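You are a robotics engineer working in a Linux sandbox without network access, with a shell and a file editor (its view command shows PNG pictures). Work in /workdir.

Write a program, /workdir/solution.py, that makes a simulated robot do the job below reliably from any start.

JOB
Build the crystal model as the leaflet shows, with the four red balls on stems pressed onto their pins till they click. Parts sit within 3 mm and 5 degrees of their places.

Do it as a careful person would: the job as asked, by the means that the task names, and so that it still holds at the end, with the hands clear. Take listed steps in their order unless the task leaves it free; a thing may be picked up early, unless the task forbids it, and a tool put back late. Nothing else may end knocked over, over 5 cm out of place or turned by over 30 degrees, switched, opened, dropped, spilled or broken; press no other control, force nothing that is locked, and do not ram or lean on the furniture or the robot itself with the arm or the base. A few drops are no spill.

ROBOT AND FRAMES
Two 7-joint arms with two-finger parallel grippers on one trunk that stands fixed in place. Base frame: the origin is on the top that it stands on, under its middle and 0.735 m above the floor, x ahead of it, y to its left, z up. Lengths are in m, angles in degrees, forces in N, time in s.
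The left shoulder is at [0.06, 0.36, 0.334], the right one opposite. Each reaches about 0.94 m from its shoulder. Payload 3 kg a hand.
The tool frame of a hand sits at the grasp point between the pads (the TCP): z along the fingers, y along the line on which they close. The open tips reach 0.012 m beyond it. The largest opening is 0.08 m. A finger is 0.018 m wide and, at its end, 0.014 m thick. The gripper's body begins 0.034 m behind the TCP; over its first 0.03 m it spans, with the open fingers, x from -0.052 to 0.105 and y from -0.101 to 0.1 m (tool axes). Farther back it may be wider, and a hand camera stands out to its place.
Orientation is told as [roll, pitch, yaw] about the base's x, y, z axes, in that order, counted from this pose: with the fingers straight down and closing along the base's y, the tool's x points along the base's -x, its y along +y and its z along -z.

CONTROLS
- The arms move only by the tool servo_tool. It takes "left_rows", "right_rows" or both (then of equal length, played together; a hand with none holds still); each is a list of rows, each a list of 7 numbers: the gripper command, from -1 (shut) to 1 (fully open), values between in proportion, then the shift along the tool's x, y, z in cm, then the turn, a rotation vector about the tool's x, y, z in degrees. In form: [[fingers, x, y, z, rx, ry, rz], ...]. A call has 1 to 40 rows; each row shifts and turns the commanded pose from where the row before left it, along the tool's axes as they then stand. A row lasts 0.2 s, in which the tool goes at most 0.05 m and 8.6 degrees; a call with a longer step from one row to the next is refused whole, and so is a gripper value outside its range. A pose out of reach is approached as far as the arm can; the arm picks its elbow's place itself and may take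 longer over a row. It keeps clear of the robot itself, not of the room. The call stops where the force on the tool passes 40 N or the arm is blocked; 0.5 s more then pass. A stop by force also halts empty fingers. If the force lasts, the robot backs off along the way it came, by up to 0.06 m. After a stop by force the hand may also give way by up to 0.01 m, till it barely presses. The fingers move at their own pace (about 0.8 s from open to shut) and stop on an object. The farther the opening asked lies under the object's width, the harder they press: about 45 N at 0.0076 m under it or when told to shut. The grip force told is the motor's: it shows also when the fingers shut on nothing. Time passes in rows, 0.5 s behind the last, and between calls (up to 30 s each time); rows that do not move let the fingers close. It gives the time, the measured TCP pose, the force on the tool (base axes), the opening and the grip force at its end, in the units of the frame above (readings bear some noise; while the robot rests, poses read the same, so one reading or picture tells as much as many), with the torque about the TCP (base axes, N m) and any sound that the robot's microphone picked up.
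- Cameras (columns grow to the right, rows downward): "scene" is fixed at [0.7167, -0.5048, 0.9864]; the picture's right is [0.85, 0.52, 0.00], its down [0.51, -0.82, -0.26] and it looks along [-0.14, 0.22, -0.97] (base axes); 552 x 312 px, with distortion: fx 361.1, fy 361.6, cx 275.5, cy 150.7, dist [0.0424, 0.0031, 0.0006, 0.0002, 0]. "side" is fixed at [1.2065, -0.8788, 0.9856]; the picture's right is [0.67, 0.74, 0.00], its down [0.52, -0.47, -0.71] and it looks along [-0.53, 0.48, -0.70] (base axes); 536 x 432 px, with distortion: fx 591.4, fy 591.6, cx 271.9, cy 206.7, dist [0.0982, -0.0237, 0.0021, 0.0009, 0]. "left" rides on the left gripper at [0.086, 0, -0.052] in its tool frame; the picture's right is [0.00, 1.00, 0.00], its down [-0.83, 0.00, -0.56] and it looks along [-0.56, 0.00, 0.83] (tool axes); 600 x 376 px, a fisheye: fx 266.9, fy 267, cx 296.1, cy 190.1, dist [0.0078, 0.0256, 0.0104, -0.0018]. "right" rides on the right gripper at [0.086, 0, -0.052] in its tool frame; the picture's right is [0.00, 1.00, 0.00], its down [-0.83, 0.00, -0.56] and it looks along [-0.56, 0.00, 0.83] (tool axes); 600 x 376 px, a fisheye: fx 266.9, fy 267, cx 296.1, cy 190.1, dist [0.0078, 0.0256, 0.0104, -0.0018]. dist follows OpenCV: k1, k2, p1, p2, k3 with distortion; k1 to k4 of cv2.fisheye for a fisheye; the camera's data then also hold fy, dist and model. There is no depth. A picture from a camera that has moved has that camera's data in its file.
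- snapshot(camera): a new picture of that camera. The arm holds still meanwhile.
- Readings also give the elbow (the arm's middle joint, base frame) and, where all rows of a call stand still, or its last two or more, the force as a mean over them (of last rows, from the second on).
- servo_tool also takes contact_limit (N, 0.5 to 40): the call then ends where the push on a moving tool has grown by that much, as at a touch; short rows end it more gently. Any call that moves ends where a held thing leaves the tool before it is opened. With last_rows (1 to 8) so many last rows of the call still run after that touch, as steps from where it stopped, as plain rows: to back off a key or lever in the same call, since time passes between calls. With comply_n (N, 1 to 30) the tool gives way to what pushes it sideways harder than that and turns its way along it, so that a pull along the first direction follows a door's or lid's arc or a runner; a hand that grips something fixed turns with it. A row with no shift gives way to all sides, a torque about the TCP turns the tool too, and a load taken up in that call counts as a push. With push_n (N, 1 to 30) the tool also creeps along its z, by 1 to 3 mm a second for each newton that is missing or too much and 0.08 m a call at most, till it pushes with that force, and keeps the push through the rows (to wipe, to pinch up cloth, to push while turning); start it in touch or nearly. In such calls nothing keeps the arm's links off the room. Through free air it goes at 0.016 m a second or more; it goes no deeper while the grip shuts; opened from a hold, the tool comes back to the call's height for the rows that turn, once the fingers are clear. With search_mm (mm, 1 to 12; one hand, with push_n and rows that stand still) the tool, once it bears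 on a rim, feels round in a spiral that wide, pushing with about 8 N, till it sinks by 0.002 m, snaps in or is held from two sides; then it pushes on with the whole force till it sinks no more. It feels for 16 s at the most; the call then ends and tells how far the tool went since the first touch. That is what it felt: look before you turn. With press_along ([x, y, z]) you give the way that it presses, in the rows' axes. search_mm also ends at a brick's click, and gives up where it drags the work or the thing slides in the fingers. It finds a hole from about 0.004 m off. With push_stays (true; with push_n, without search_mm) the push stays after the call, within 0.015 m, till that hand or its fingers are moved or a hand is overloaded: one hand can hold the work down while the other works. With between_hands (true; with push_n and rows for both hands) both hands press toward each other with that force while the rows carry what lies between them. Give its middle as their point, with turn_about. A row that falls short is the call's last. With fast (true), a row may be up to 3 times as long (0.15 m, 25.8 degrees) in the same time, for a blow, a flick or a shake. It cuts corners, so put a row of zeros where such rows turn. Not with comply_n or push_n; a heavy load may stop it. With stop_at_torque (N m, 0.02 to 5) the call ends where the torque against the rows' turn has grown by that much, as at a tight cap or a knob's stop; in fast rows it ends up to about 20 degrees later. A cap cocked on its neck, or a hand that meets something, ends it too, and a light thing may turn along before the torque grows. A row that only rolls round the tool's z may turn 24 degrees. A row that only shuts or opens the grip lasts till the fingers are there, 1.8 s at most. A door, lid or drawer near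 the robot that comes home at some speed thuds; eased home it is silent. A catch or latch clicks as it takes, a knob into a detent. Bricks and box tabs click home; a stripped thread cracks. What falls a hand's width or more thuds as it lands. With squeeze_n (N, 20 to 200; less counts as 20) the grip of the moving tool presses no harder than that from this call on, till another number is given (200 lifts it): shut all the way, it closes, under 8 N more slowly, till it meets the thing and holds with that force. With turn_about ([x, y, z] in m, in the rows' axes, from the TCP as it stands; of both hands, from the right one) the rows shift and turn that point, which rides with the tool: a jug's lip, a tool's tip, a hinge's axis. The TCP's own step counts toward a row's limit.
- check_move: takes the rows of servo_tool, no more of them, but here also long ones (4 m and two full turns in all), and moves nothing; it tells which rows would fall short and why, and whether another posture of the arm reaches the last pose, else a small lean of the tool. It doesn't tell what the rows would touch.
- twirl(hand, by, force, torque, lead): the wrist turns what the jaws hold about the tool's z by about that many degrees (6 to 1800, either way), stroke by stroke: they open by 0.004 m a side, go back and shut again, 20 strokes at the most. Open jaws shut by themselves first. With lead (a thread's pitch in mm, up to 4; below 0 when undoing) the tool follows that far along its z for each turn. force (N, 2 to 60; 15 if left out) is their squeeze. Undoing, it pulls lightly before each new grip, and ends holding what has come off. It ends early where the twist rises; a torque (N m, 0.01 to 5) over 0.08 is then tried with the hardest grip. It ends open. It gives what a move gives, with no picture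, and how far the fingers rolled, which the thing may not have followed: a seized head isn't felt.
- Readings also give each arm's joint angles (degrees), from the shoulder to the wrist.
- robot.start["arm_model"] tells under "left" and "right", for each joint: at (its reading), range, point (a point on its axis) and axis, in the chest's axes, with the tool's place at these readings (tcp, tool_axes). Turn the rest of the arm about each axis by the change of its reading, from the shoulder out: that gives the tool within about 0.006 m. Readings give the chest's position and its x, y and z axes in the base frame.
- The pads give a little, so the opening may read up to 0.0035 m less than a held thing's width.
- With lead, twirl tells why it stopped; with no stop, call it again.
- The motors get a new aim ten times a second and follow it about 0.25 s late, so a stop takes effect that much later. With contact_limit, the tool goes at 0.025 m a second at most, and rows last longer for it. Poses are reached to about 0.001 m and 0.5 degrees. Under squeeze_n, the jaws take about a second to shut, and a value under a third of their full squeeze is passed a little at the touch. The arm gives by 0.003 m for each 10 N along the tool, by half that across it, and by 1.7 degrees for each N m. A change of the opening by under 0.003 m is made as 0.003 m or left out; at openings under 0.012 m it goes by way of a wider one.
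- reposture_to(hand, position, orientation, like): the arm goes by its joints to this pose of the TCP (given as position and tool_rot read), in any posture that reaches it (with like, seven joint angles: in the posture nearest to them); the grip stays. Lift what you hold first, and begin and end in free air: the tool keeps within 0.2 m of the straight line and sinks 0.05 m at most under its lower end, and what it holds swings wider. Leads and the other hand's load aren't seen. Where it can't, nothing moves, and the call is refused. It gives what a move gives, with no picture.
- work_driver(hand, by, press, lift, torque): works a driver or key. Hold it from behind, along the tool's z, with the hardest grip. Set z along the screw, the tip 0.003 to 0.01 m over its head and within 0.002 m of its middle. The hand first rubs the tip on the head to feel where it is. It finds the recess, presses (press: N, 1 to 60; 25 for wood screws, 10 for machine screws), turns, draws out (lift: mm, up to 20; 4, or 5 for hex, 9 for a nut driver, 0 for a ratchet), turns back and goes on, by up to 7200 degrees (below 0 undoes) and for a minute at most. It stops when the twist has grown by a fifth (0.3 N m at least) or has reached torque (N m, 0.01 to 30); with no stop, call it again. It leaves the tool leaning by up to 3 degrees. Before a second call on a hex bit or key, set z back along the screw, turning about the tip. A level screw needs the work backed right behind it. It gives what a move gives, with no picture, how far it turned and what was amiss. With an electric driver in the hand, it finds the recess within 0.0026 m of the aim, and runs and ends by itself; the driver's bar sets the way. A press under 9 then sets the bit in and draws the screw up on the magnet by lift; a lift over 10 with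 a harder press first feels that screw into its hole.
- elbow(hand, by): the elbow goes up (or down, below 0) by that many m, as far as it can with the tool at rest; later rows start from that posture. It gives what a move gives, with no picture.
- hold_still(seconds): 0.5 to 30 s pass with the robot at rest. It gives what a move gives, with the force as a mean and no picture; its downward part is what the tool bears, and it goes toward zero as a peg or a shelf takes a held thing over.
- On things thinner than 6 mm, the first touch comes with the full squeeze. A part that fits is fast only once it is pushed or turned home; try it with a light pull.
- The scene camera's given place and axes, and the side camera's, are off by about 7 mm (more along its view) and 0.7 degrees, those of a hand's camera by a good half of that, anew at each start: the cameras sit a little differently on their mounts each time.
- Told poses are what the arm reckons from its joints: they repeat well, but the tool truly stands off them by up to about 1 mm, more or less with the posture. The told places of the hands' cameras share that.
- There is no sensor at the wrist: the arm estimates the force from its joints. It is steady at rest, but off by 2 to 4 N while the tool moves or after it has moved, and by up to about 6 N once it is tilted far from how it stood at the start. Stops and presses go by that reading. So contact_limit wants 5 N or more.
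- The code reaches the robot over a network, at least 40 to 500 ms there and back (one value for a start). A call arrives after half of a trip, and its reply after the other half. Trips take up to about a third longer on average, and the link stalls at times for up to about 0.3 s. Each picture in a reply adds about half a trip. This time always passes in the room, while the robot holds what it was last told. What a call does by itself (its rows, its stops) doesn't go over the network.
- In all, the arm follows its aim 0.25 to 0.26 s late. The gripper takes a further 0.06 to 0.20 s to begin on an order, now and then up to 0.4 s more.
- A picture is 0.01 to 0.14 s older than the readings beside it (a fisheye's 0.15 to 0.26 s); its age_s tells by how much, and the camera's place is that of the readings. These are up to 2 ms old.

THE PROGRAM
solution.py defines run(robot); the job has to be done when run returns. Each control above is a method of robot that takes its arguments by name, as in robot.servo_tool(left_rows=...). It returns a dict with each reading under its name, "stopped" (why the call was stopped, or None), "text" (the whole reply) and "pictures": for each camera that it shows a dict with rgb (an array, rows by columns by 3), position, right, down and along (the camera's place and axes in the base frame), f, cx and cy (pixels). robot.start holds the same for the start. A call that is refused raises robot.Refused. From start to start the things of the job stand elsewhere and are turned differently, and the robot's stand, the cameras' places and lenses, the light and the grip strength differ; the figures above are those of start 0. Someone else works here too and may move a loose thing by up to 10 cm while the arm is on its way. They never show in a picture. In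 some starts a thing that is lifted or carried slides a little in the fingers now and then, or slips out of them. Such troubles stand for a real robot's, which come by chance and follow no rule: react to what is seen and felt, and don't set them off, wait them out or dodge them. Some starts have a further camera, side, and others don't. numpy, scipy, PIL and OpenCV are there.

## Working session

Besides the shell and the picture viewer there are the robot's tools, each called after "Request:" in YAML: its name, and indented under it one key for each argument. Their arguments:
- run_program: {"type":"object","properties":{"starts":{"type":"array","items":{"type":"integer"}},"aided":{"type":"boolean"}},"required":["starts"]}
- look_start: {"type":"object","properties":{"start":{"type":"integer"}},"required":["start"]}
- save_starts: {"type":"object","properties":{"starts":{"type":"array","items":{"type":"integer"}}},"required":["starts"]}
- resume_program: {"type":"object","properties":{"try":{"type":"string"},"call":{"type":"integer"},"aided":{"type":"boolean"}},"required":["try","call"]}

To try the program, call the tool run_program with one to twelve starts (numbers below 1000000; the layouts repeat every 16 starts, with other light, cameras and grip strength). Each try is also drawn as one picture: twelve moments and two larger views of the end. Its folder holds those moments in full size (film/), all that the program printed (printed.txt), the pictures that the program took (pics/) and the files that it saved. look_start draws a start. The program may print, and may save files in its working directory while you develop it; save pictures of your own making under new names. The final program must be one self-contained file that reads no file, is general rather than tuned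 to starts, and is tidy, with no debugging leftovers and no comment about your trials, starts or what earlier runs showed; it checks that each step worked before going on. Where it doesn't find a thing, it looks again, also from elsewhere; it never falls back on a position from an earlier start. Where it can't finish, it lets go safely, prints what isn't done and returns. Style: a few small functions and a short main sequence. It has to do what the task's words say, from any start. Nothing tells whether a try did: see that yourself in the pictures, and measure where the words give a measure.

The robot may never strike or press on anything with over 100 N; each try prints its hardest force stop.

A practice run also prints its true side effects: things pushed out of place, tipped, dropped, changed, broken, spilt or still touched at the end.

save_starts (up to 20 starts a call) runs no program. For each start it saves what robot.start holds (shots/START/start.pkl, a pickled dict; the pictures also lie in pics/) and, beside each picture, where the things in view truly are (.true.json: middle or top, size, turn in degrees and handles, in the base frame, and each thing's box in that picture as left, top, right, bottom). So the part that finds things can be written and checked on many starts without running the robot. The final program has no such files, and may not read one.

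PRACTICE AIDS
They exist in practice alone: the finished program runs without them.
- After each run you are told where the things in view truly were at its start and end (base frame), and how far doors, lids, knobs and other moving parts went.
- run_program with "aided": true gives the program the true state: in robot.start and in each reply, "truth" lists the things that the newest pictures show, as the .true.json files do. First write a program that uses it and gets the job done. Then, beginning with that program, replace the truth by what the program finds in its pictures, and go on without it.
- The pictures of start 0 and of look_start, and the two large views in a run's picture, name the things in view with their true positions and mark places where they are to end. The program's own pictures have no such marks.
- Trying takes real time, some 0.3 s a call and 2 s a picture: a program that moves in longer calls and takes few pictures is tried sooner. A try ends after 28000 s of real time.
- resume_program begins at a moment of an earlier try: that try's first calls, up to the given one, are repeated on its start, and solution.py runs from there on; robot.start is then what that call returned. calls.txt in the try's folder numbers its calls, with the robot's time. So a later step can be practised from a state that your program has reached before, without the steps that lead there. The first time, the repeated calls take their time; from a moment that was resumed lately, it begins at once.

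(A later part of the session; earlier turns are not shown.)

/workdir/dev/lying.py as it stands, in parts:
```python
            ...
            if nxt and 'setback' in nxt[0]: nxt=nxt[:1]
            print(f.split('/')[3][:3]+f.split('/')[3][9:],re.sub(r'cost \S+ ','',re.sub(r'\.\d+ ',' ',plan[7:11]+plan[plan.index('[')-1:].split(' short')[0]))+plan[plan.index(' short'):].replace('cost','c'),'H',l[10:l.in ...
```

Request:
run_program:
  starts: [124,125,126,127,128,129,130,131,132,133,134,135]

```text
start 124: the program ran to its end; ended at 724 s after 398 calls; force stops 0; side effects: none; picture: runs/024_start124/film.png
truly, at the start (base frame, m): strontium ball middle [0.717, -0.313, 0.027], turned -20.0 degrees; spacer tube middle [0.193, -0.278, 0.044], turned -26.0 degrees; strontium ball middle [0.742, -0.246, 0.027], turned -20.0 degrees; strontium ball middle [0.785, -0.338, 0.027], turned -20.0 degrees; spacer tube middle [0.237, -0.3, 0.044], turned -26.0 degrees; strontium ball middle [0.809, -0.27, 0.027], turned -20.0 degrees; strontium ball middle [0.852, -0.363, 0.027], turned -20.0 degrees; spacer tube middle [0.325, -0.342, 0.044], turned -26.0 degrees; strontium ball middle [0.877, -0.295, 0.027], turned -20.0 degrees; strontium ball middle [0.92, -0.387, 0.027], turned -20.0 degrees; spacer tube middle [0.37, -0.363, 0.044], turned -26.0 degrees; strontium ball middle [0.945, -0.319, 0.027], turned -20.0 degrees; oxygen ball middle [0.766, -0.178, 0.022], turned -20.0 degrees; oxygen ball middle [0.834, -0.203, 0.022], turned -20.0 degrees; titanium ball middle [0.281, -0.321, 0.049], turned -26.0 degrees; oxygen stem middle [0.23, -0.207, 0.053], turned 64.0 degrees
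truly, at the end (base frame, m): strontium ball middle [0.495, -0.186, 0.041], turned 6.0 degrees; spacer tube middle [0.605, -0.295, 0.096], turned -27.0 degrees; strontium ball middle [0.606, -0.184, 0.041], turned 16.0 degrees; strontium ball middle [0.496, -0.295, 0.041], turned 8.0 degrees; spacer tube middle [0.495, -0.295, 0.096], turned 1.0 degrees; strontium ball middle [0.606, -0.295, 0.041], turned 4.0 degrees; strontium ball middle [0.495, -0.185, 0.151], turned 11.0 degrees; spacer tube middle [0.605, -0.185, 0.096], turned -14.0 degrees; strontium ball middle [0.605, -0.185, 0.151], turned -114.0 degrees; strontium ball middle [0.495, -0.295, 0.151], turned -108.0 degrees; spacer tube middle [0.495, -0.185, 0.096], turned 4.0 degrees; strontium ball middle [0.605, -0.295, 0.151], turned -142.0 degrees; oxygen ball middle [0.55, -0.239, 0.041], turned -3.0 degrees; oxygen ball middle [0.551, -0.24, 0.151], turned -1.0 degrees; titanium ball middle [0.55, -0.239, 0.096], turned -19.0 degrees; oxygen stem middle [0.55, -0.295, 0.067], turned -67.0 degrees

start 125: the program ran to its end; ended at 795 s after 396 calls; force stops 0; side effects: none; picture: runs/024_start125/film.png
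truly, at the start (base frame, m): strontium ball middle [0.691, -0.382, 0.027], turned 2.0 degrees; spacer tube middle [0.211, -0.268, 0.044], turned -2.0 degrees; strontium ball middle [0.688, -0.31, 0.027], turned 2.0 degrees; strontium ball middle [0.762, -0.38, 0.027], turned 2.0 degrees; spacer tube middle [0.26, -0.27, 0.044], turned -2.0 degrees; strontium ball middle [0.76, -0.308, 0.027], turned 2.0 degrees; strontium ball middle [0.834, -0.377, 0.027], turned 2.0 degrees; spacer tube middle [0.358, -0.273, 0.044], turned -2.0 degrees; strontium ball middle [0.832, -0.305, 0.027], turned 2.0 degrees; strontium ball middle [0.906, -0.374, 0.027], turned 2.0 degrees; spacer tube middle [0.407, -0.274, 0.044], turned -2.0 degrees; strontium ball middle [0.904, -0.302, 0.027], turned 2.0 degrees; oxygen ball middle [0.685, -0.238, 0.022], turned 2.0 degrees; oxygen ball middle [0.757, -0.236, 0.022], turned 2.0 degrees; titanium ball middle [0.309, -0.271, 0.049], turned -2.0 degrees; oxygen stem middle [0.217, -0.188, 0.053], turned 88.0 degrees
truly, at the end (base frame, m): strontium ball middle [0.605, -0.294, 0.041], turned 21.0 degrees; spacer tube middle [0.606, -0.295, 0.096], turned 27.0 degrees; strontium ball middle [0.495, -0.184, 0.041], turned 24.0 degrees; strontium ball middle [0.495, -0.294, 0.041], turned 26.0 degrees; spacer tube middle [0.495, -0.295, 0.096], turned 15.0 degrees; strontium ball middle [0.605, -0.184, 0.041], turned 12.0 degrees; strontium ball middle [0.606, -0.185, 0.151], turned 19.0 degrees; spacer tube middle [0.606, -0.185, 0.096], turned 12.0 degrees; strontium ball middle [0.495, -0.185, 0.151], turned 13.0 degrees; strontium ball middle [0.605, -0.295, 0.151], turned -102.0 degrees; spacer tube middle [0.494, -0.185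, 0.096], turned 12.0 degrees; strontium ball middle [0.496, -0.295, 0.151], turned -92.0 degrees; oxygen ball middle [0.55, -0.24, 0.151], turned -99.0 degrees; oxygen ball middle [0.55, -0.24, 0.041], turned 27.0 degrees; titanium ball middle [0.55, -0.239, 0.096], turned 8.0 degrees; oxygen stem middle [0.55, -0.295, 0.067], turned -34.0 degrees

start 126: the program ran to its end; ended at 851 s after 395 calls; force stops 0; side effects: none; picture: runs/024_start126/film.png
truly, at the start (base frame, m): strontium ball middle [0.742, -0.362, 0.027], turned 19.0 degrees; spacer tube middle [0.219, -0.251, 0.044], turned 5.0 degrees; strontium ball middle [0.718, -0.294, 0.027], turned 19.0 degrees; strontium ball middle [0.81, -0.338, 0.027], turned 19.0 degrees; spacer tube middle [0.268, -0.247, 0.044], turned 5.0 degrees; strontium ball middle [0.786, -0.27, 0.027], turned 19.0 degrees; strontium ball middle [0.878, -0.314, 0.027], turned 19.0 degrees; spacer tube middle [0.366, -0.239, 0.044], turned 5.0 degrees; strontium ball middle [0.854, -0.246, 0.027], turned 19.0 degrees; strontium ball middle [0.946, -0.29, 0.027], turned 19.0 degrees; spacer tube middle [0.415, -0.234, 0.044], turned 5.0 degrees; strontium ball middle [0.922, -0.222, 0.027], turned 19.0 degrees; oxygen ball middle [0.694, -0.226, 0.022], turned 19.0 degrees; oxygen ball middle [0.762, -0.202, 0.022], turned 19.0 degrees; titanium ball middle [0.317, -0.243, 0.049], turned 5.0 degrees; oxygen stem middle [0.216, -0.171, 0.053], turned 95.0 degrees
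truly, at the end (base frame, m): strontium ball middle [0.606, -0.185, 0.041], turned 34.0 degrees; spacer tube middle [0.605, -0.294, 0.096], turned 14.0 degrees; strontium ball middle [0.496, -0.184, 0.041], turned 13.0 degrees; strontium ball middle [0.605, -0.294, 0.041], turned 33.0 degrees; spacer tube middle [0.495, -0.295, 0.096], turned 22.0 degrees; strontium ball middle [0.495, -0.294, 0.041], turned 26.0 degrees; strontium ball middle [0.604, -0.185, 0.151], turned -74.0 degrees; spacer tube middle [0.606, -0.184, 0.096], turned 9.0 degrees; strontium ball middle [0.496, -0.185, 0.151], turned -64.0 degrees; strontium ball middle [0.606, -0.295, 0.151], turned -106.0 degrees; spacer tube middle [0.496, -0.184, 0.096], turned 43.0 degrees; strontium ball middle [0.495, -0.295, 0.151], turned -79.0 degrees; oxygen ball middle [0.55, -0.239, 0.041], turned -7.0 degrees; oxygen ball middle [0.55, -0.239, 0.151], turned 37.0 degrees; titanium ball middle [0.55, -0.24, 0.096], turned 26.0 degrees; oxygen stem middle [0.55, -0.295, 0.067], turned -46.0 degrees

start 127: the program ran to its end; ended at 883 s after 452 calls; force stops 0; side effects: none; picture: runs/024_start127/film.png
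truly, at the start (base frame, m): strontium ball middle [0.741, -0.37, 0.027], turned 6.0 degrees; spacer tube middle [0.205, -0.361, 0.044], turned -3.0 degrees; strontium ball middle [0.733, -0.298, 0.027], turned 6.0 degrees; strontium ball middle [0.813, -0.362, 0.027], turned 6.0 degrees; spacer tube middle [0.254, -0.364, 0.044], turned -3.0 degrees; strontium ball middle [0.805, -0.29, 0.027], turned 6.0 degrees; strontium ball middle [0.884, -0.354, 0.027], turned 6.0 degrees; spacer tube middle [0.352, -0.369, 0.044], turned -3.0 degrees; strontium ball middle [0.876, -0.283, 0.027], turned 6.0 degrees; strontium ball middle [0.956, -0.346, 0.027], turned 6.0 degrees; spacer tube middle [0.401, -0.372, 0.044], turned -3.0 degrees; strontium ball middle [0.948, -0.275, 0.027], turned 6.0 degrees; oxygen ball middle [0.725, -0.227, 0.022], turned 6.0 degrees; oxygen ball middle [0.797, -0.219, 0.022], turned 6.0 degrees; titanium ball middle [0.303, -0.366, 0.049], turned -3.0 degrees; oxygen stem middle [0.212, -0.282, 0.053], turned 87.0 degrees
truly, at the end (base frame, m): strontium ball middle [0.605, -0.185, 0.041], turned 25.0 degrees; spacer tube middle [0.605, -0.295, 0.096], turned -14.0 degrees; strontium ball middle [0.495, -0.184, 0.041], turned 16.0 degrees; strontium ball middle [0.496, -0.295, 0.041], turned 21.0 degrees; spacer tube middle [0.495, -0.295, 0.096], turned 42.0 degrees; strontium ball middle [0.605, -0.294, 0.041], turned 106.0 degrees; strontium ball middle [0.605, -0.184, 0.151], turned -99.0 degrees; spacer tube middle [0.605, -0.185, 0.096], turned 13.0 degrees; strontium ball middle [0.496, -0.185, 0.151], turned -89.0 degrees; strontium ball middle [0.605, -0.295, 0.151], turned -114.0 degrees; spacer tube middle [0.495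, -0.185, 0.096], turned 14.0 degrees; strontium ball middle [0.495, -0.295, 0.151], turned -104.0 degrees; oxygen ball middle [0.55, -0.239, 0.041], turned 29.0 degrees; oxygen ball middle [0.55, -0.24, 0.151], turned 26.0 degrees; titanium ball middle [0.55, -0.24, 0.096], turned 13.0 degrees; oxygen stem middle [0.55, -0.295, 0.067], turned -46.0 degrees
Setback: the green ball is not in the fingers.

start 128: the program ran to its end; ended at 703 s after 399 calls; force stops 0; side effects: none; picture: runs/024_start128/film.png
truly, at the start (base frame, m): strontium ball middle [0.689, -0.318, 0.027], turned 2.0 degrees; spacer tube middle [0.209, -0.271, 0.044], turned 5.0 degrees; strontium ball middle [0.686, -0.246, 0.027], turned 2.0 degrees; strontium ball middle [0.761, -0.315, 0.027], turned 2.0 degrees; spacer tube middle [0.258, -0.267, 0.044], turned 5.0 degrees; strontium ball middle [0.758, -0.243, 0.027], turned 2.0 degrees; strontium ball middle [0.833, -0.312, 0.027], turned 2.0 degrees; spacer tube middle [0.356, -0.258, 0.044], turned 5.0 degrees; strontium ball middle [0.83, -0.24, 0.027], turned 2.0 degrees; strontium ball middle [0.904, -0.31, 0.027], turned 2.0 degrees; spacer tube middle [0.404, -0.254, 0.044], turned 5.0 degrees; strontium ball middle [0.902, -0.238, 0.027], turned 2.0 degrees; oxygen ball middle [0.683, -0.174, 0.022], turned 2.0 degrees; oxygen ball middle [0.755, -0.171, 0.022], turned 2.0 degrees; titanium ball middle [0.307, -0.262, 0.049], turned 5.0 degrees; oxygen stem middle [0.205, -0.191, 0.053], turned 95.0 degrees
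truly, at the end (base frame, m): strontium ball middle [0.495, -0.185, 0.041], turned 104.0 degrees; spacer tube middle [0.606, -0.295, 0.096], turned 6.0 degrees; strontium ball middle [0.606, -0.184, 0.041], turned 82.0 degrees; strontium ball middle [0.495, -0.295, 0.041], turned 14.0 degrees; spacer tube middle [0.495, -0.295, 0.096], turned 10.0 degrees; strontium ball middle [0.605, -0.295, 0.041], turned 24.0 degrees; strontium ball middle [0.495, -0.184, 0.151], turned 14.0 degrees; spacer tube middle [0.605, -0.185, 0.096], turned 16.0 degrees; strontium ball middle [0.606, -0.185, 0.151], turned 24.0 degrees; strontium ball middle [0.496, -0.295, 0.151], turned -90.0 degrees; spacer tube middle [0.496, -0.184, 0.096], turned 40.0 degrees; strontium ball middle [0.605, -0.295, 0.151], turned -111.0 degrees; oxygen ball middle [0.551, -0.239, 0.151], turned 2.0 degrees; oxygen ball middle [0.55, -0.24, 0.041], turned 46.0 degrees; titanium ball middle [0.55, -0.24, 0.096], turned 14.0 degrees; oxygen stem middle [0.55, -0.295, 0.067], turned -45.0 degrees

start 129: the program ran to its end; ended at 9 s after 7 calls; force stops 0; side effects: none; picture: runs/024_start129/film.png
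truly, at the start (base frame, m): strontium ball middle [0.687, -0.373, 0.027], turned 1.0 degrees; spacer tube middle [0.185, -0.326, 0.044], turned 9.0 degrees; strontium ball middle [0.685, -0.301, 0.027], turned 1.0 degrees; strontium ball middle [0.759, -0.371, 0.027], turned 1.0 degrees; spacer tube middle [0.234, -0.318, 0.044], turned 9.0 degrees; strontium ball middle [0.757, -0.299, 0.027], turned 1.0 degrees; strontium ball middle [0.831, -0.369, 0.027], turned 1.0 degrees; spacer tube middle [0.331, -0.303, 0.044], turned 9.0 degrees; strontium ball middle [0.829, -0.297, 0.027], turned 1.0 degrees; strontium ball middle [0.903, -0.368, 0.027], turned 1.0 degrees; spacer tube middle [0.379, -0.295, 0.044], turned 9.0 degrees; strontium ball middle [0.901, -0.296, 0.027], turned 1.0 degrees; oxygen ball middle [0.683, -0.229, 0.022], turned 1.0 degrees; oxygen ball middle [0.755, -0.227, 0.022], turned 1.0 degrees; titanium ball middle [0.282, -0.311, 0.049], turned 9.0 degrees; oxygen stem middle [0.176, -0.247, 0.053], turned 99.0 degrees
truly, at the end (base frame, m): strontium ball middle [0.687, -0.373, 0.027], turned 1.0 degrees; spacer tube middle [0.185, -0.326, 0.044], turned 9.0 degrees; strontium ball middle [0.685, -0.301, 0.027], turned 1.0 degrees; strontium ball middle [0.759, -0.371, 0.027], turned 1.0 degrees; spacer tube middle [0.234, -0.318, 0.044], turned 9.0 degrees; strontium ball middle [0.757, -0.299, 0.027], turned 1.0 degrees; strontium ball middle [0.831, -0.369, 0.027], turned 1.0 degrees; spacer tube middle [0.331, -0.303, 0.044], turned 9.0 degrees; strontium ball middle [0.829, -0.297, 0.027], turned 1.0 degrees; strontium ball middle [0.903, -0.368, 0.027], turned 1.0 degrees; spacer tube middle [0.379, -0.295, 0.044], turned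 9.0 degrees; strontium ball middle [0.901, -0.296, 0.027], turned 1.0 degrees; oxygen ball middle [0.683, -0.229, 0.022], turned 1.0 degrees; oxygen ball middle [0.755, -0.227, 0.022], turned 1.0 degrees; titanium ball middle [0.282, -0.311, 0.049], turned 9.0 degrees; oxygen stem middle [0.176, -0.247, 0.053], turned 99.0 degrees
Setback: the arm did not get where it was sent (out of reach).
Setback: the arm did not get where it was sent (out of reach).
Setback: the arm did not get where it was sent (out of reach).
Setback: the arm did not get where it was sent (out of reach).
Not done, since the arm did not get where it was sent (out of reach). Still to go on: red ball, green ball, green ball, green ball, green ball, blue ball, red ball on a stem, red ball on a stem, red ball on a stem, red ball on a stem, spacer tube, spacer tube, spacer tube, spacer tube, red ball, green ball, green ball, green ball, green ball

start 130: the program ran to its end; ended at 1514 s after 704 calls; force stops 0; side effects: none; picture: runs/024_start130/film.png
truly, at the start (base frame, m): strontium ball middle [0.715, -0.335, 0.027], turned -1.0 degrees; spacer tube middle [0.187, -0.35, 0.044], turned 23.0 degrees; strontium ball middle [0.716, -0.263, 0.027], turned -1.0 degrees; strontium ball middle [0.787, -0.336, 0.027], turned -1.0 degrees; spacer tube middle [0.232, -0.331, 0.044], turned 23.0 degrees; strontium ball middle [0.788, -0.264, 0.027], turned -1.0 degrees; strontium ball middle [0.859, -0.336, 0.027], turned -1.0 degrees; spacer tube middle [0.322, -0.292, 0.044], turned 23.0 degrees; strontium ball middle [0.86, -0.264, 0.027], turned -1.0 degrees; strontium ball middle [0.931, -0.337, 0.027], turned -1.0 degrees; spacer tube middle [0.367, -0.273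, 0.044], turned 23.0 degrees; strontium ball middle [0.932, -0.265, 0.027], turned -1.0 degrees; oxygen ball middle [0.717, -0.191, 0.022], turned -1.0 degrees; oxygen ball middle [0.789, -0.192, 0.022], turned -1.0 degrees; titanium ball middle [0.277, -0.311, 0.049], turned 23.0 degrees; oxygen stem middle [0.159, -0.275, 0.053], turned 113.0 degrees
truly, at the end (base frame, m): strontium ball middle [0.495, -0.185, 0.041], turned 12.0 degrees; spacer tube middle [0.606, -0.294, 0.096], turned 4.0 degrees; strontium ball middle [0.606, -0.185, 0.041], turned -7.0 degrees; strontium ball middle [0.495, -0.295, 0.041], turned 13.0 degrees; spacer tube middle [0.495, -0.295, 0.096], turned 57.0 degrees; strontium ball middle [0.606, -0.295, 0.041], turned 22.0 degrees; strontium ball middle [0.496, -0.185, 0.151], turned -62.0 degrees; spacer tube middle [0.605, -0.185, 0.096], turned 69.0 degrees; strontium ball middle [0.605, -0.185, 0.151], turned -68.0 degrees; strontium ball middle [0.496, -0.294, 0.151], turned -92.0 degrees; spacer tube middle [0.495, -0.184, 0.096], turned 36.0 degrees; strontium ball middle [1.311, -0.329, 0.021], turned -28.0 degrees; oxygen ball middle [0.55, -0.24, 0.041], turned 13.0 degrees; oxygen ball middle [0.551, -0.24, 0.151], turned 17.0 degrees; titanium ball middle [0.55, -0.24, 0.096], turned 59.0 degrees; oxygen stem middle [0.55, -0.295, 0.067], turned -19.0 degrees
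Setback: the green ball is not in the fingers.
Setback: the green ball is not in the fingers.
Setback: no green ball is where the hand can take it.
Setback: no green ball is where the hand can take it.
Setback: no green ball is where the hand can take it.
Setback: no green ball is where the hand can take it.
Setback: no green ball is where the hand can take it.
Setback: no green ball is where the hand can take it.
Setback: no green ball is where the hand can take it.
Setback: no green ball is where the hand can take it.
Setback: no green ball is where the hand can take it.
Setback: no green ball is where the hand can take it.
Not done, since no green ball is where the hand can take it. Still to go on: green ball

start 131: the program ran to its end; ended at 838 s after 439 calls; force stops 0; side effects: none; picture: runs/024_start131/film.png
truly, at the start (base frame, m): strontium ball middle [0.702, -0.284, 0.027], turned 2.0 degrees; spacer tube middle [0.171, -0.261, 0.044], turned -14.0 degrees; strontium ball middle [0.7, -0.212, 0.027], turned 2.0 degrees; strontium ball middle [0.774, -0.282, 0.027], turned 2.0 degrees; spacer tube middle [0.219, -0.273, 0.044], turned -14.0 degrees; strontium ball middle [0.772, -0.21, 0.027], turned 2.0 degrees; strontium ball middle [0.846, -0.279, 0.027], turned 2.0 degrees; spacer tube middle [0.314, -0.296, 0.044], turned -14.0 degrees; strontium ball middle [0.843, -0.207, 0.027], turned 2.0 degrees; strontium ball middle [0.918, -0.276, 0.027], turned 2.0 degrees; spacer tube middle [0.362, -0.307, 0.044], turned -14.0 degrees; strontium ball middle [0.915, -0.204, 0.027], turned 2.0 degrees; oxygen ball middle [0.697, -0.14, 0.022], turned 2.0 degrees; oxygen ball middle [0.769, -0.138, 0.022], turned 2.0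 degrees; titanium ball middle [0.267, -0.284, 0.049], turned -14.0 degrees; oxygen stem middle [0.193, -0.184, 0.053], turned 76.0 degrees
truly, at the end (base frame, m): strontium ball middle [0.605, -0.294, 0.041], turned 26.0 degrees; spacer tube middle [0.605, -0.295, 0.096], turned 8.0 degrees; strontium ball middle [0.495, -0.185, 0.041], turned 19.0 degrees; strontium ball middle [0.605, -0.184, 0.041], turned 11.0 degrees; spacer tube middle [0.495, -0.295, 0.096], turned 3.0 degrees; strontium ball middle [0.495, -0.294, 0.041], turned 21.0 degrees; strontium ball middle [0.496, -0.184, 0.151], turned 11.0 degrees; spacer tube middle [0.604, -0.184, 0.096], turned 3.0 degrees; strontium ball middle [0.606, -0.185, 0.151], turned -66.0 degrees; strontium ball middle [0.606, -0.295, 0.151], turned -109.0 degrees; spacer tube middle [0.495, -0.185, 0.096], turned 5.0 degrees; strontium ball middle [0.496, -0.295, 0.151], turned -98.0 degrees; oxygen ball middle [0.55, -0.24, 0.041], turned 0.0 degrees; oxygen ball middle [0.55, -0.239, 0.151], turned -1.0 degrees; titanium ball middle [0.551, -0.24, 0.096], turned -18.0 degrees; oxygen stem middle [0.55, -0.295, 0.067], turned -51.0 degrees
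Setback: the green ball is not in the fingers.

start 132: the program ran to its end; ended at 935 s after 456 calls; force stops 0; side effects: none; picture: runs/024_start132/film.png
truly, at the start (base frame, m): strontium ball middle [0.705, -0.329, 0.027], turned -3.0 degrees; spacer tube middle [0.204, -0.291, 0.044], turned -8.0 degrees; strontium ball middle [0.709, -0.257, 0.027], turned -3.0 degrees; strontium ball middle [0.777, -0.332, 0.027], turned -3.0 degrees; spacer tube middle [0.252, -0.298, 0.044], turned -8.0 degrees; strontium ball middle [0.781, -0.261, 0.027], turned -3.0 degrees; strontium ball middle [0.849, -0.336, 0.027], turned -3.0 degrees; spacer tube middle [0.349, -0.311, 0.044], turned -8.0 degrees; strontium ball middle [0.853, -0.264, 0.027], turned -3.0 degrees; strontium ball middle [0.921, -0.34, 0.027], turned -3.0 degrees; spacer tube middle [0.398, -0.318, 0.044], turned -8.0 degrees; strontium ball middle [0.925, -0.268, 0.027], turned -3.0 degrees; oxygen ball middle [0.713, -0.185, 0.022], turned -3.0 degrees; oxygen ball middle [0.785, -0.189, 0.022], turned -3.0 degrees; titanium ball middle [0.301, -0.305, 0.049], turned -8.0 degrees; oxygen stem middle [0.218, -0.212, 0.053], turned 82.0 degrees
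truly, at the end (base frame, m): strontium ball middle [0.495, -0.184, 0.041], turned 25.0 degrees; spacer tube middle [0.605, -0.294, 0.096], turned 20.0 degrees; strontium ball middle [0.605, -0.185, 0.041], turned 18.0 degrees; strontium ball middle [0.495, -0.295, 0.041], turned 9.0 degrees; spacer tube middle [0.495, -0.295, 0.096], turned 5.0 degrees; strontium ball middle [0.606, -0.295, 0.041], turned 20.0 degrees; strontium ball middle [0.496, -0.185, 0.151], turned 10.0 degrees; spacer tube middle [0.605, -0.185, 0.096], turned 13.0 degrees; strontium ball middle [0.606, -0.184, 0.151], turned -70.0 degrees; strontium ball middle [0.605, -0.295, 0.151], turned -40.0 degrees; spacer tube middle [0.495, -0.185, 0.096], turned 8.0 degrees; strontium ball middle [0.495, -0.295, 0.151], turned -99.0 degrees; oxygen ball middle [0.55, -0.24, 0.041], turned -1.0 degrees; oxygen ball middle [0.55, -0.239, 0.151], turned -1.0 degrees; titanium ball middle [0.55, -0.24, 0.096], turned -6.0 degrees; oxygen stem middle [0.55, -0.295, 0.067], turned -53.0 degrees
Setback: the green ball is not in the fingers.

start 133: the program ran to its end; ended at 849 s after 397 calls; force stops 0; side effects: none; picture: runs/024_start133/film.png
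truly, at the start (base frame, m): strontium ball middle [0.713, -0.361, 0.027], turned -6.0 degrees; spacer tube middle [0.168, -0.361, 0.044], turned 1.0 degrees; strontium ball middle [0.721, -0.29, 0.027], turned -6.0 degrees; strontium ball middle [0.785, -0.369, 0.027], turned -6.0 degrees; spacer tube middle [0.217, -0.36, 0.044], turned 1.0 degrees; strontium ball middle [0.793, -0.297, 0.027], turned -6.0 degrees; strontium ball middle [0.856, -0.377, 0.027], turned -6.0 degrees; spacer tube middle [0.315, -0.358, 0.044], turned 1.0 degrees; strontium ball middle [0.864, -0.305, 0.027], turned -6.0 degrees; strontium ball middle [0.928, -0.384, 0.027], turned -6.0 degrees; spacer tube middle [0.364, -0.357, 0.044], turned 1.0 degrees; strontium ball middle [0.936, -0.313, 0.027], turned -6.0 degrees; oxygen ball middle [0.729, -0.218, 0.022], turned -6.0 degrees; oxygen ball middle [0.8, -0.226, 0.022], turned -6.0 degrees; titanium ball middle [0.266, -0.359, 0.049], turned 1.0 degrees; oxygen stem middle [0.17, -0.28, 0.053], turned 91.0 degrees
truly, at the end (base frame, m): strontium ball middle [0.495, -0.185, 0.041], turned 7.0 degrees; spacer tube middle [0.605, -0.295, 0.096], turned 2.0 degrees; strontium ball middle [0.605, -0.184, 0.041], turned 6.0 degrees; strontium ball middle [0.495, -0.295, 0.041], turned 11.0 degrees; spacer tube middle [0.495, -0.295, 0.096], turned 3.0 degrees; strontium ball middle [0.606, -0.295, 0.041], turned 5.0 degrees; strontium ball middle [0.496, -0.185, 0.151], turned -65.0 degrees; spacer tube middle [0.605, -0.185, 0.096], turned 12.0 degrees; strontium ball middle [0.605, -0.185, 0.151], turned -70.0 degrees; strontium ball middle [0.605, -0.295, 0.151], turned -109.0 degrees; spacer tube middle [0.495, -0.185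, 0.096], turned 15.0 degrees; strontium ball middle [0.496, -0.295, 0.151], turned -85.0 degrees; oxygen ball middle [0.55, -0.24, 0.041], turned 11.0 degrees; oxygen ball middle [0.55, -0.24, 0.151], turned 14.0 degrees; titanium ball middle [0.55, -0.24, 0.096], turned 55.0 degrees; oxygen stem middle [0.55, -0.295, 0.067], turned -50.0 degrees

start 134: the program ran to its end; ended at 895 s after 435 calls; force stops 0; side effects: none; picture: runs/024_start134/film.png
truly, at the start (base frame, m): strontium ball middle [0.699, -0.315, 0.027], turned -21.0 degrees; spacer tube middle [0.225, -0.349, 0.044], turned 28.0 degrees; strontium ball middle [0.724, -0.248, 0.027], turned -21.0 degrees; strontium ball middle [0.766, -0.341, 0.027], turned -21.0 degrees; spacer tube middle [0.269, -0.326, 0.044], turned 28.0 degrees; strontium ball middle [0.792, -0.273, 0.027], turned -21.0 degrees; strontium ball middle [0.833, -0.366, 0.027], turned -21.0 degrees; spacer tube middle [0.356, -0.281, 0.044], turned 28.0 degrees; strontium ball middle [0.859, -0.299, 0.027], turned -21.0 degrees; strontium ball middle [0.901, -0.392, 0.027], turned -21.0 degrees; spacer tube middle [0.399, -0.259, 0.044], turned 28.0 degrees; strontium ball middle [0.926, -0.324, 0.027], turned -21.0 degrees; oxygen ball middle [0.75, -0.18, 0.022], turned -21.0 degrees; oxygen ball middle [0.817, -0.206, 0.022], turned -21.0 degrees; titanium ball middle [0.312, -0.304, 0.049], turned 28.0 degrees; oxygen stem middle [0.191, -0.277, 0.053], turned 118.0 degrees
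truly, at the end (base frame, m): strontium ball middle [0.495, -0.184, 0.041], turned 5.0 degrees; spacer tube middle [0.605, -0.294, 0.096], turned 54.0 degrees; strontium ball middle [0.605, -0.185, 0.041], turned 14.0 degrees; strontium ball middle [0.496, -0.295, 0.041], turned 8.0 degrees; spacer tube middle [0.495, -0.294, 0.096], turned 34.0 degrees; strontium ball middle [0.606, -0.295, 0.041], turned 19.0 degrees; strontium ball middle [0.495, -0.185, 0.151], turned 10.0 degrees; spacer tube middle [0.605, -0.185, 0.096], turned 43.0 degrees; strontium ball middle [0.605, -0.185, 0.151], turned -70.0 degrees; strontium ball middle [0.496, -0.295, 0.151], turned -135.0 degrees; spacer tube middle [0.495, -0.185, 0.096], turned 55.0 degrees; strontium ball middle [0.606, -0.295, 0.151], turned -128.0 degrees; oxygen ball middle [0.551, -0.239, 0.041], turned 12.0 degrees; oxygen ball middle [0.551, -0.24, 0.151], turned -2.0 degrees; titanium ball middle [0.551, -0.24, 0.096], turned 30.0 degrees; oxygen stem middle [0.55, -0.295, 0.067], turned -21.0 degrees

start 135: the program ran to its end; ended at 1371 s after 714 calls; force stops 0; side effects: none; picture: runs/024_start135/film.png
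truly, at the start (base frame, m): strontium ball middle [0.72, -0.294, 0.027], turned -2.0 degrees; spacer tube middle [0.168, -0.322, 0.044], turned -6.0 degrees; strontium ball middle [0.723, -0.222, 0.027], turned -2.0 degrees; strontium ball middle [0.792, -0.296, 0.027], turned -2.0 degrees; spacer tube middle [0.217, -0.326, 0.044], turned -6.0 degrees; strontium ball middle [0.795, -0.224, 0.027], turned -2.0 degrees; strontium ball middle [0.864, -0.298, 0.027], turned -2.0 degrees; spacer tube middle [0.315, -0.336, 0.044], turned -6.0 degrees; strontium ball middle [0.867, -0.226, 0.027], turned -2.0 degrees; strontium ball middle [0.936, -0.301, 0.027], turned -2.0 degrees; spacer tube middle [0.363, -0.34, 0.044], turned -6.0 degrees; strontium ball middle [0.939, -0.229, 0.027], turned -2.0 degrees; oxygen ball middle [0.725, -0.15, 0.022], turned -2.0 degrees; oxygen ball middle [0.797, -0.152, 0.022], turned -2.0 degrees; titanium ball middle [0.266, -0.331, 0.049], turned -6.0 degrees; oxygen stem middle [0.179, -0.242, 0.053], turned 84.0 degrees
truly, at the end (base frame, m): strontium ball middle [0.495, -0.185, 0.041], turned 7.0 degrees; spacer tube middle [0.605, -0.295, 0.096], turned -25.0 degrees; strontium ball middle [0.605, -0.184, 0.041], turned 16.0 degrees; strontium ball middle [0.495, -0.295, 0.041], turned 6.0 degrees; spacer tube middle [0.495, -0.295, 0.096], turned 62.0 degrees; strontium ball middle [0.605, -0.295, 0.041], turned 95.0 degrees; strontium ball middle [0.495, -0.185, 0.151], turned -66.0 degrees; spacer tube middle [0.605, -0.185, 0.096], turned 4.0 degrees; strontium ball middle [0.605, -0.185, 0.151], turned -101.0 degrees; strontium ball middle [0.495, -0.295, 0.151], turned -111.0 degrees; spacer tube middle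 [0.495, -0.185, 0.096], turned 5.0 degrees; strontium ball middle [0.948, -0.228, 0.027], turned 6.0 degrees; oxygen ball middle [0.55, -0.24, 0.041], turned -4.0 degrees; oxygen ball middle [0.55, -0.24, 0.151], turned 13.0 degrees; titanium ball middle [0.55, -0.24, 0.096], turned 61.0 degrees; oxygen stem middle [0.55, -0.295, 0.067], turned -50.0 degrees
Setback: the green ball is not in the fingers.
Setback: the arm did not get where it was sent (out of reach).
Setback: the arm did not get where it was sent (out of reach).
Setback: the green ball is not in the fingers.
Setback: no green ball is where the hand can take it.
Setback: no green ball is where the hand can take it.
Setback: no green ball is where the hand can take it.
Setback: no green ball is where the hand can take it.
Setback: no green ball is where the hand can take it.
Setback: no green ball is where the hand can take it.
Setback: no green ball is where the hand can take it.
Setback: no green ball is where the hand can take it.
Setback: no green ball is where the hand can take it.
Not done, since no green ball is where the hand can take it. Still to go on: green ball
```

```bash
cd /workdir; head -4 runs/024_start129/log.txt | cut -c1-260; head -8 runs/024_start129/calls.txt | cut -c1-200;  python3 dev/anom.py 024 | grep -v -e 'survey' | sed 's/stopped in row//; s/the force on the tool change.*/F/; s/! setback: Setback//' | cut -c1-200 | uniq | grep -v 'start129' | awk '!/out of reach/ || c++<3'
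```

```text
    move [420.0 300.0 500.0] [-20.0 0.0 0.0] miss [225.2 -369.9 -40.6] [20.0 0.0 -0.10] None None [-0.60 -1.0 0.20] [36.8 48.3 -1.8 25.9 1.4 105.7 36.0]
  ! setback: Setback the arm did not get where it was sent (out of reach)
    move [420.0 300.0 500.0] [-20.0 0.0 0.0] miss [223.9 -369.5 -39.1] [20.0 0.0 -0.10] None None [-0.40 -1.0 -0.60] [36.8 49.3 -1.8 23.8 1.5 106.9 36.1]
  ! setback: Setback the arm did not get where it was sent (out of reach)
1 2.1 s servo_tool
2 3.0 s servo_tool
3 3.9 s servo_tool
4 4.8 s servo_tool
5 7.2 s servo_tool
6 8.2 s reposture_to
7 8.4 s snapshot
===== 024_start124 slots 19 real time 1.37e+03 cpu 99.6 | 
===== 024_start125 slots 19 real time 1.42e+03 cpu 94.7 | 
===== 024_start126 slots 19 real time 1.53e+03 cpu 94.9 | 
10 spacer t=510  spacer tube [414.5 -233.8 66.0] [19.6 -0.0 0.0] short 0 
   #37 move [495.3 -183.4 147.0] [60.1 0.58 0.19]   17 F
   #37 down to 162 of 147
===== 024_start127 slots 19 real time 1.63e+03 cpu 119 | 
3 green t=157  green ball [805.2 -289.4 27.0] [50.4 -0.0 0.0] short 0 
   #11 move [494.9 -295.1 208.9] [60.0 0.24 0.03]   4 the held thing left the tool; None [-0.30 -0.30 -0.20] [3.0 44.1 3.4 73.5 -2.6 62.2 -43.8
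   #11  the green ball is not in the fingers
8 red t=422  red ball on a stem [275.0 -284.1 82.0] [49.4 50.0 0.0] short 0 
   #32 down to 109 of 96
   #33 down to 110 of 96
   #33 ! side [-1.9 2.5 1.1] axis [1.9 2.6 2.2] share 0.58
===== 024_start128 slots 19 real time 1.38e+03 cpu 94.2 | 
    move [420.0 300.0 500.0] [-20.0 0.0 0.0]  None None [-0.60 -1.0 0.20] [36.8 48.3 -1.8 25.9 1.4 105.7 36.0]
     the arm did not get where it was sent (out of reach)
    move [420.0 300.0 500.0] [-20.0 0.0 0.0]  None None [-0.40 -1.0 -0.60] [36.8 49.3 -1.8 23.8 1.5 106.9 36.1]
     the arm did not get where it was sent (out of reach)
    move [420.0 300.0 500.0] [-20.0 0.0 0.0]  None None [0.50 -0.40 -0.70] [36.8 47.5 -1.7 26.7 1.4 105.8 36.0]
     the arm did not get where it was sent (out of reach)
    move [420.0 300.0 500.0] [-20.0 0.0 0.0]  None None [0.20 -0.20 -0.70] [36.9 46.3 -1.9 28.7 1.4 105.1 36.0]
===== 024_start130 slots 19 real time 2.3e+03 cpu 212 | take it. Setback: no green ball is where the hand can take it. Not done, since no green ball is where the hand can take it. Still to go on: gree
2 green t=138  green ball [715.8 -262.3 27.0] [38.5 -0.0 0.0] short 0 
   #8 move [605.2 -183.9 208.6] [59.9 0.31 0.17]   9 the held thing left the tool; thud [-0.10 -0.40 -2.3] [11.2 15.6 4.6 116.9 -1.7 47.9 -38.
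   #8  the green ball is not in the fingers
9 red t=547  red ball on a stem [158.8 -274.3 82.0] [40.9 50.0 0.0] short 0 
   #36 down to 109 of 96
   #37 down to 109 of 96
   #37 ! side [0.18 0.81 -1.7] axis [2.8 0.78 3.4] share 0.75
17 green t=898  green ball [932.5 -264.2 27.0] [171.3 42.0 0.00] short 3.01 
   #65 move [494.6 -290.9 211.0] [120.1 42.9 -0.09]   5 the held thing left the tool; thud [0.30 0.90 -0.40] [1.4 45.9 5.3 77.6 -39.7 18.7 -134
   #65  the green ball is not in the fingers
18 green t=1.02e+03  green ball [931.4 -336.3 27.0] [181.6 30.0 0.00] short 0 
   #68  no green ball is where the hand can take it
===== 024_start131 slots 19 real time 1.49e+03 cpu 114 | 
3 green t=158  green ball [702.8 -284.3 27.0] [51.7 -0.0 0.0] short 0 
   #10 move [702.1 -284.5 86.9] [51.4 0.26 -0.09]   3 the held thing left the tool; None [0.80 -0.50 0.20] [5.8 36.1 1.1 104.9 -1.5 39.2 -43.7]
   #10  the green ball is not in the fingers
10 spacer t=536  spacer tube [362.3 -307.7 66.0] [39.8 10.0 0.0] short 0 
   #36 ! slid [0.53 0.57 -14.9] 0.475 0.688
   #36 grip [-3.5 0.09 14.9] axis [0.54 -0.42 0.10] share 0.688 gap 13.1
===== 024_start132 slots 19 real time 1.68e+03 cpu 117 | 
9 red t=428  red ball on a stem [217.9 -212.1 82.0] [43.1 50.0 0.0] short 0 
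   #34 down to 109 of 96
   #35 down to 109 of 96
   #35 ! side [1.0 3.3 -0.61] axis [-2.4 1.6 -2.9] share 0.776
18 green t=816  green ball [921.9 -339.9 27.0] [151.3 30.0 -0.00] short 0 
   #66 move [605.7 -294.3 209.9] [60.0 30.1 -0.43]   13 the held thing left the tool thud [0.40 -3.8 -1.0] [10.8 20.5 -2.9 108.4 -38.4 46.6 -83
   #66  the green ball is not in the fingers
===== 024_start133 slots 19 real time 1.54e+03 cpu 94.3 | 
13 spacer t=623  spacer tube [169.2 -360.5 66.0] [-0.25 70.0 0.0] short 6.01 
   #43 short: row 3, 4 (row 3: the arm would meet the robot's body; short by 0.021 m and 0.0 degrees; no clear posture reaches the last pose from here; it do
   #44 ! slid [-1.3 0.08 -4.8] 0.575 0.8
   #44 grip [0.96 0.06 11.9] axis [0.01 -0.11 0.02] share 0.8 gap 12.9
===== 024_start134 slots 19 real time 1.61e+03 cpu 104 | 
8 red t=374  red ball on a stem [246.3 -247.2 82.0] [46.2 50.0 -0.00] short 0 
   #31 ! side [1.6 -1.0 1.2] axis [5.6 2.8 6.7] share 0.833
12 spacer t=644  spacer tube [268.7 -326.2 66.0] [39.2 30.0 -0.00] short 0 
   #47 ! slid [0.78 0.77 -9.4] 0.438 0.766
   #47 grip [-5.9 0.14 7.8] axis [-0.08 -0.56 -0.05] share 0.766 gap 13.2
===== 024_start135 slots 19 real time 2.22e+03 cpu 207 | take it. Setback: no green ball is where the hand can take it. Not done, since no green ball is where the hand can take it. Still to go on: gre
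4 green t=181  green ball [794.3 -223.8 27.0] [40.5 -0.0 0.0] short 0 
   #13 move [793.9 -223.7 87.0] [40.6 0.09 0.09]   3 the held thing left the tool; None [1.1 1.2 0.50] [11.4 52.7 -1.2 74.3 0.90 52.9 -30.4]
   #13  the green ball is not in the fingers
13 spacer t=620  spacer tube [168.2 -321.7 66.0] [19.5 55.0 0.0] short 3.01 
   #44 short: row 3, 4 (row 3: the arm would meet the robot's body; short by 0.025 m and 0.0 degrees; another posture of the arm reaches the last pose)
   #44 drift [93.0 15.5]
   #44 move [399.4 -240.0 210.0] [19.5 65.0 0.0]  None None [3.5 1.4 0.30] [-83.8 19.1 95.3 166.0 -16.1 79.4 16.2]
   #44 drift [46.7 6.8]
18 green t=917  green ball [939.0 -228.4 27.0] [188.5 35.0 0.00] short 6.01 
   #61 move [933.2 -229.9 55.0] [188.6 34.9 0.06]   8 the held thing left the tool; None [-2.2 -1.0 1.0] [9.4 78.2 -1.8 44.8 3.1 22.2 -181.5]
   #61  the green ball is not in the fingers
   #61  no green ball is where the hand can take it
```

Request:
save_starts:
  starts: [129]

```text
shots/129: start.pkl, pics/000_scene.true.json, pics/000_right.true.json, pics/000_left.true.json, pics/000_side.true.json
```

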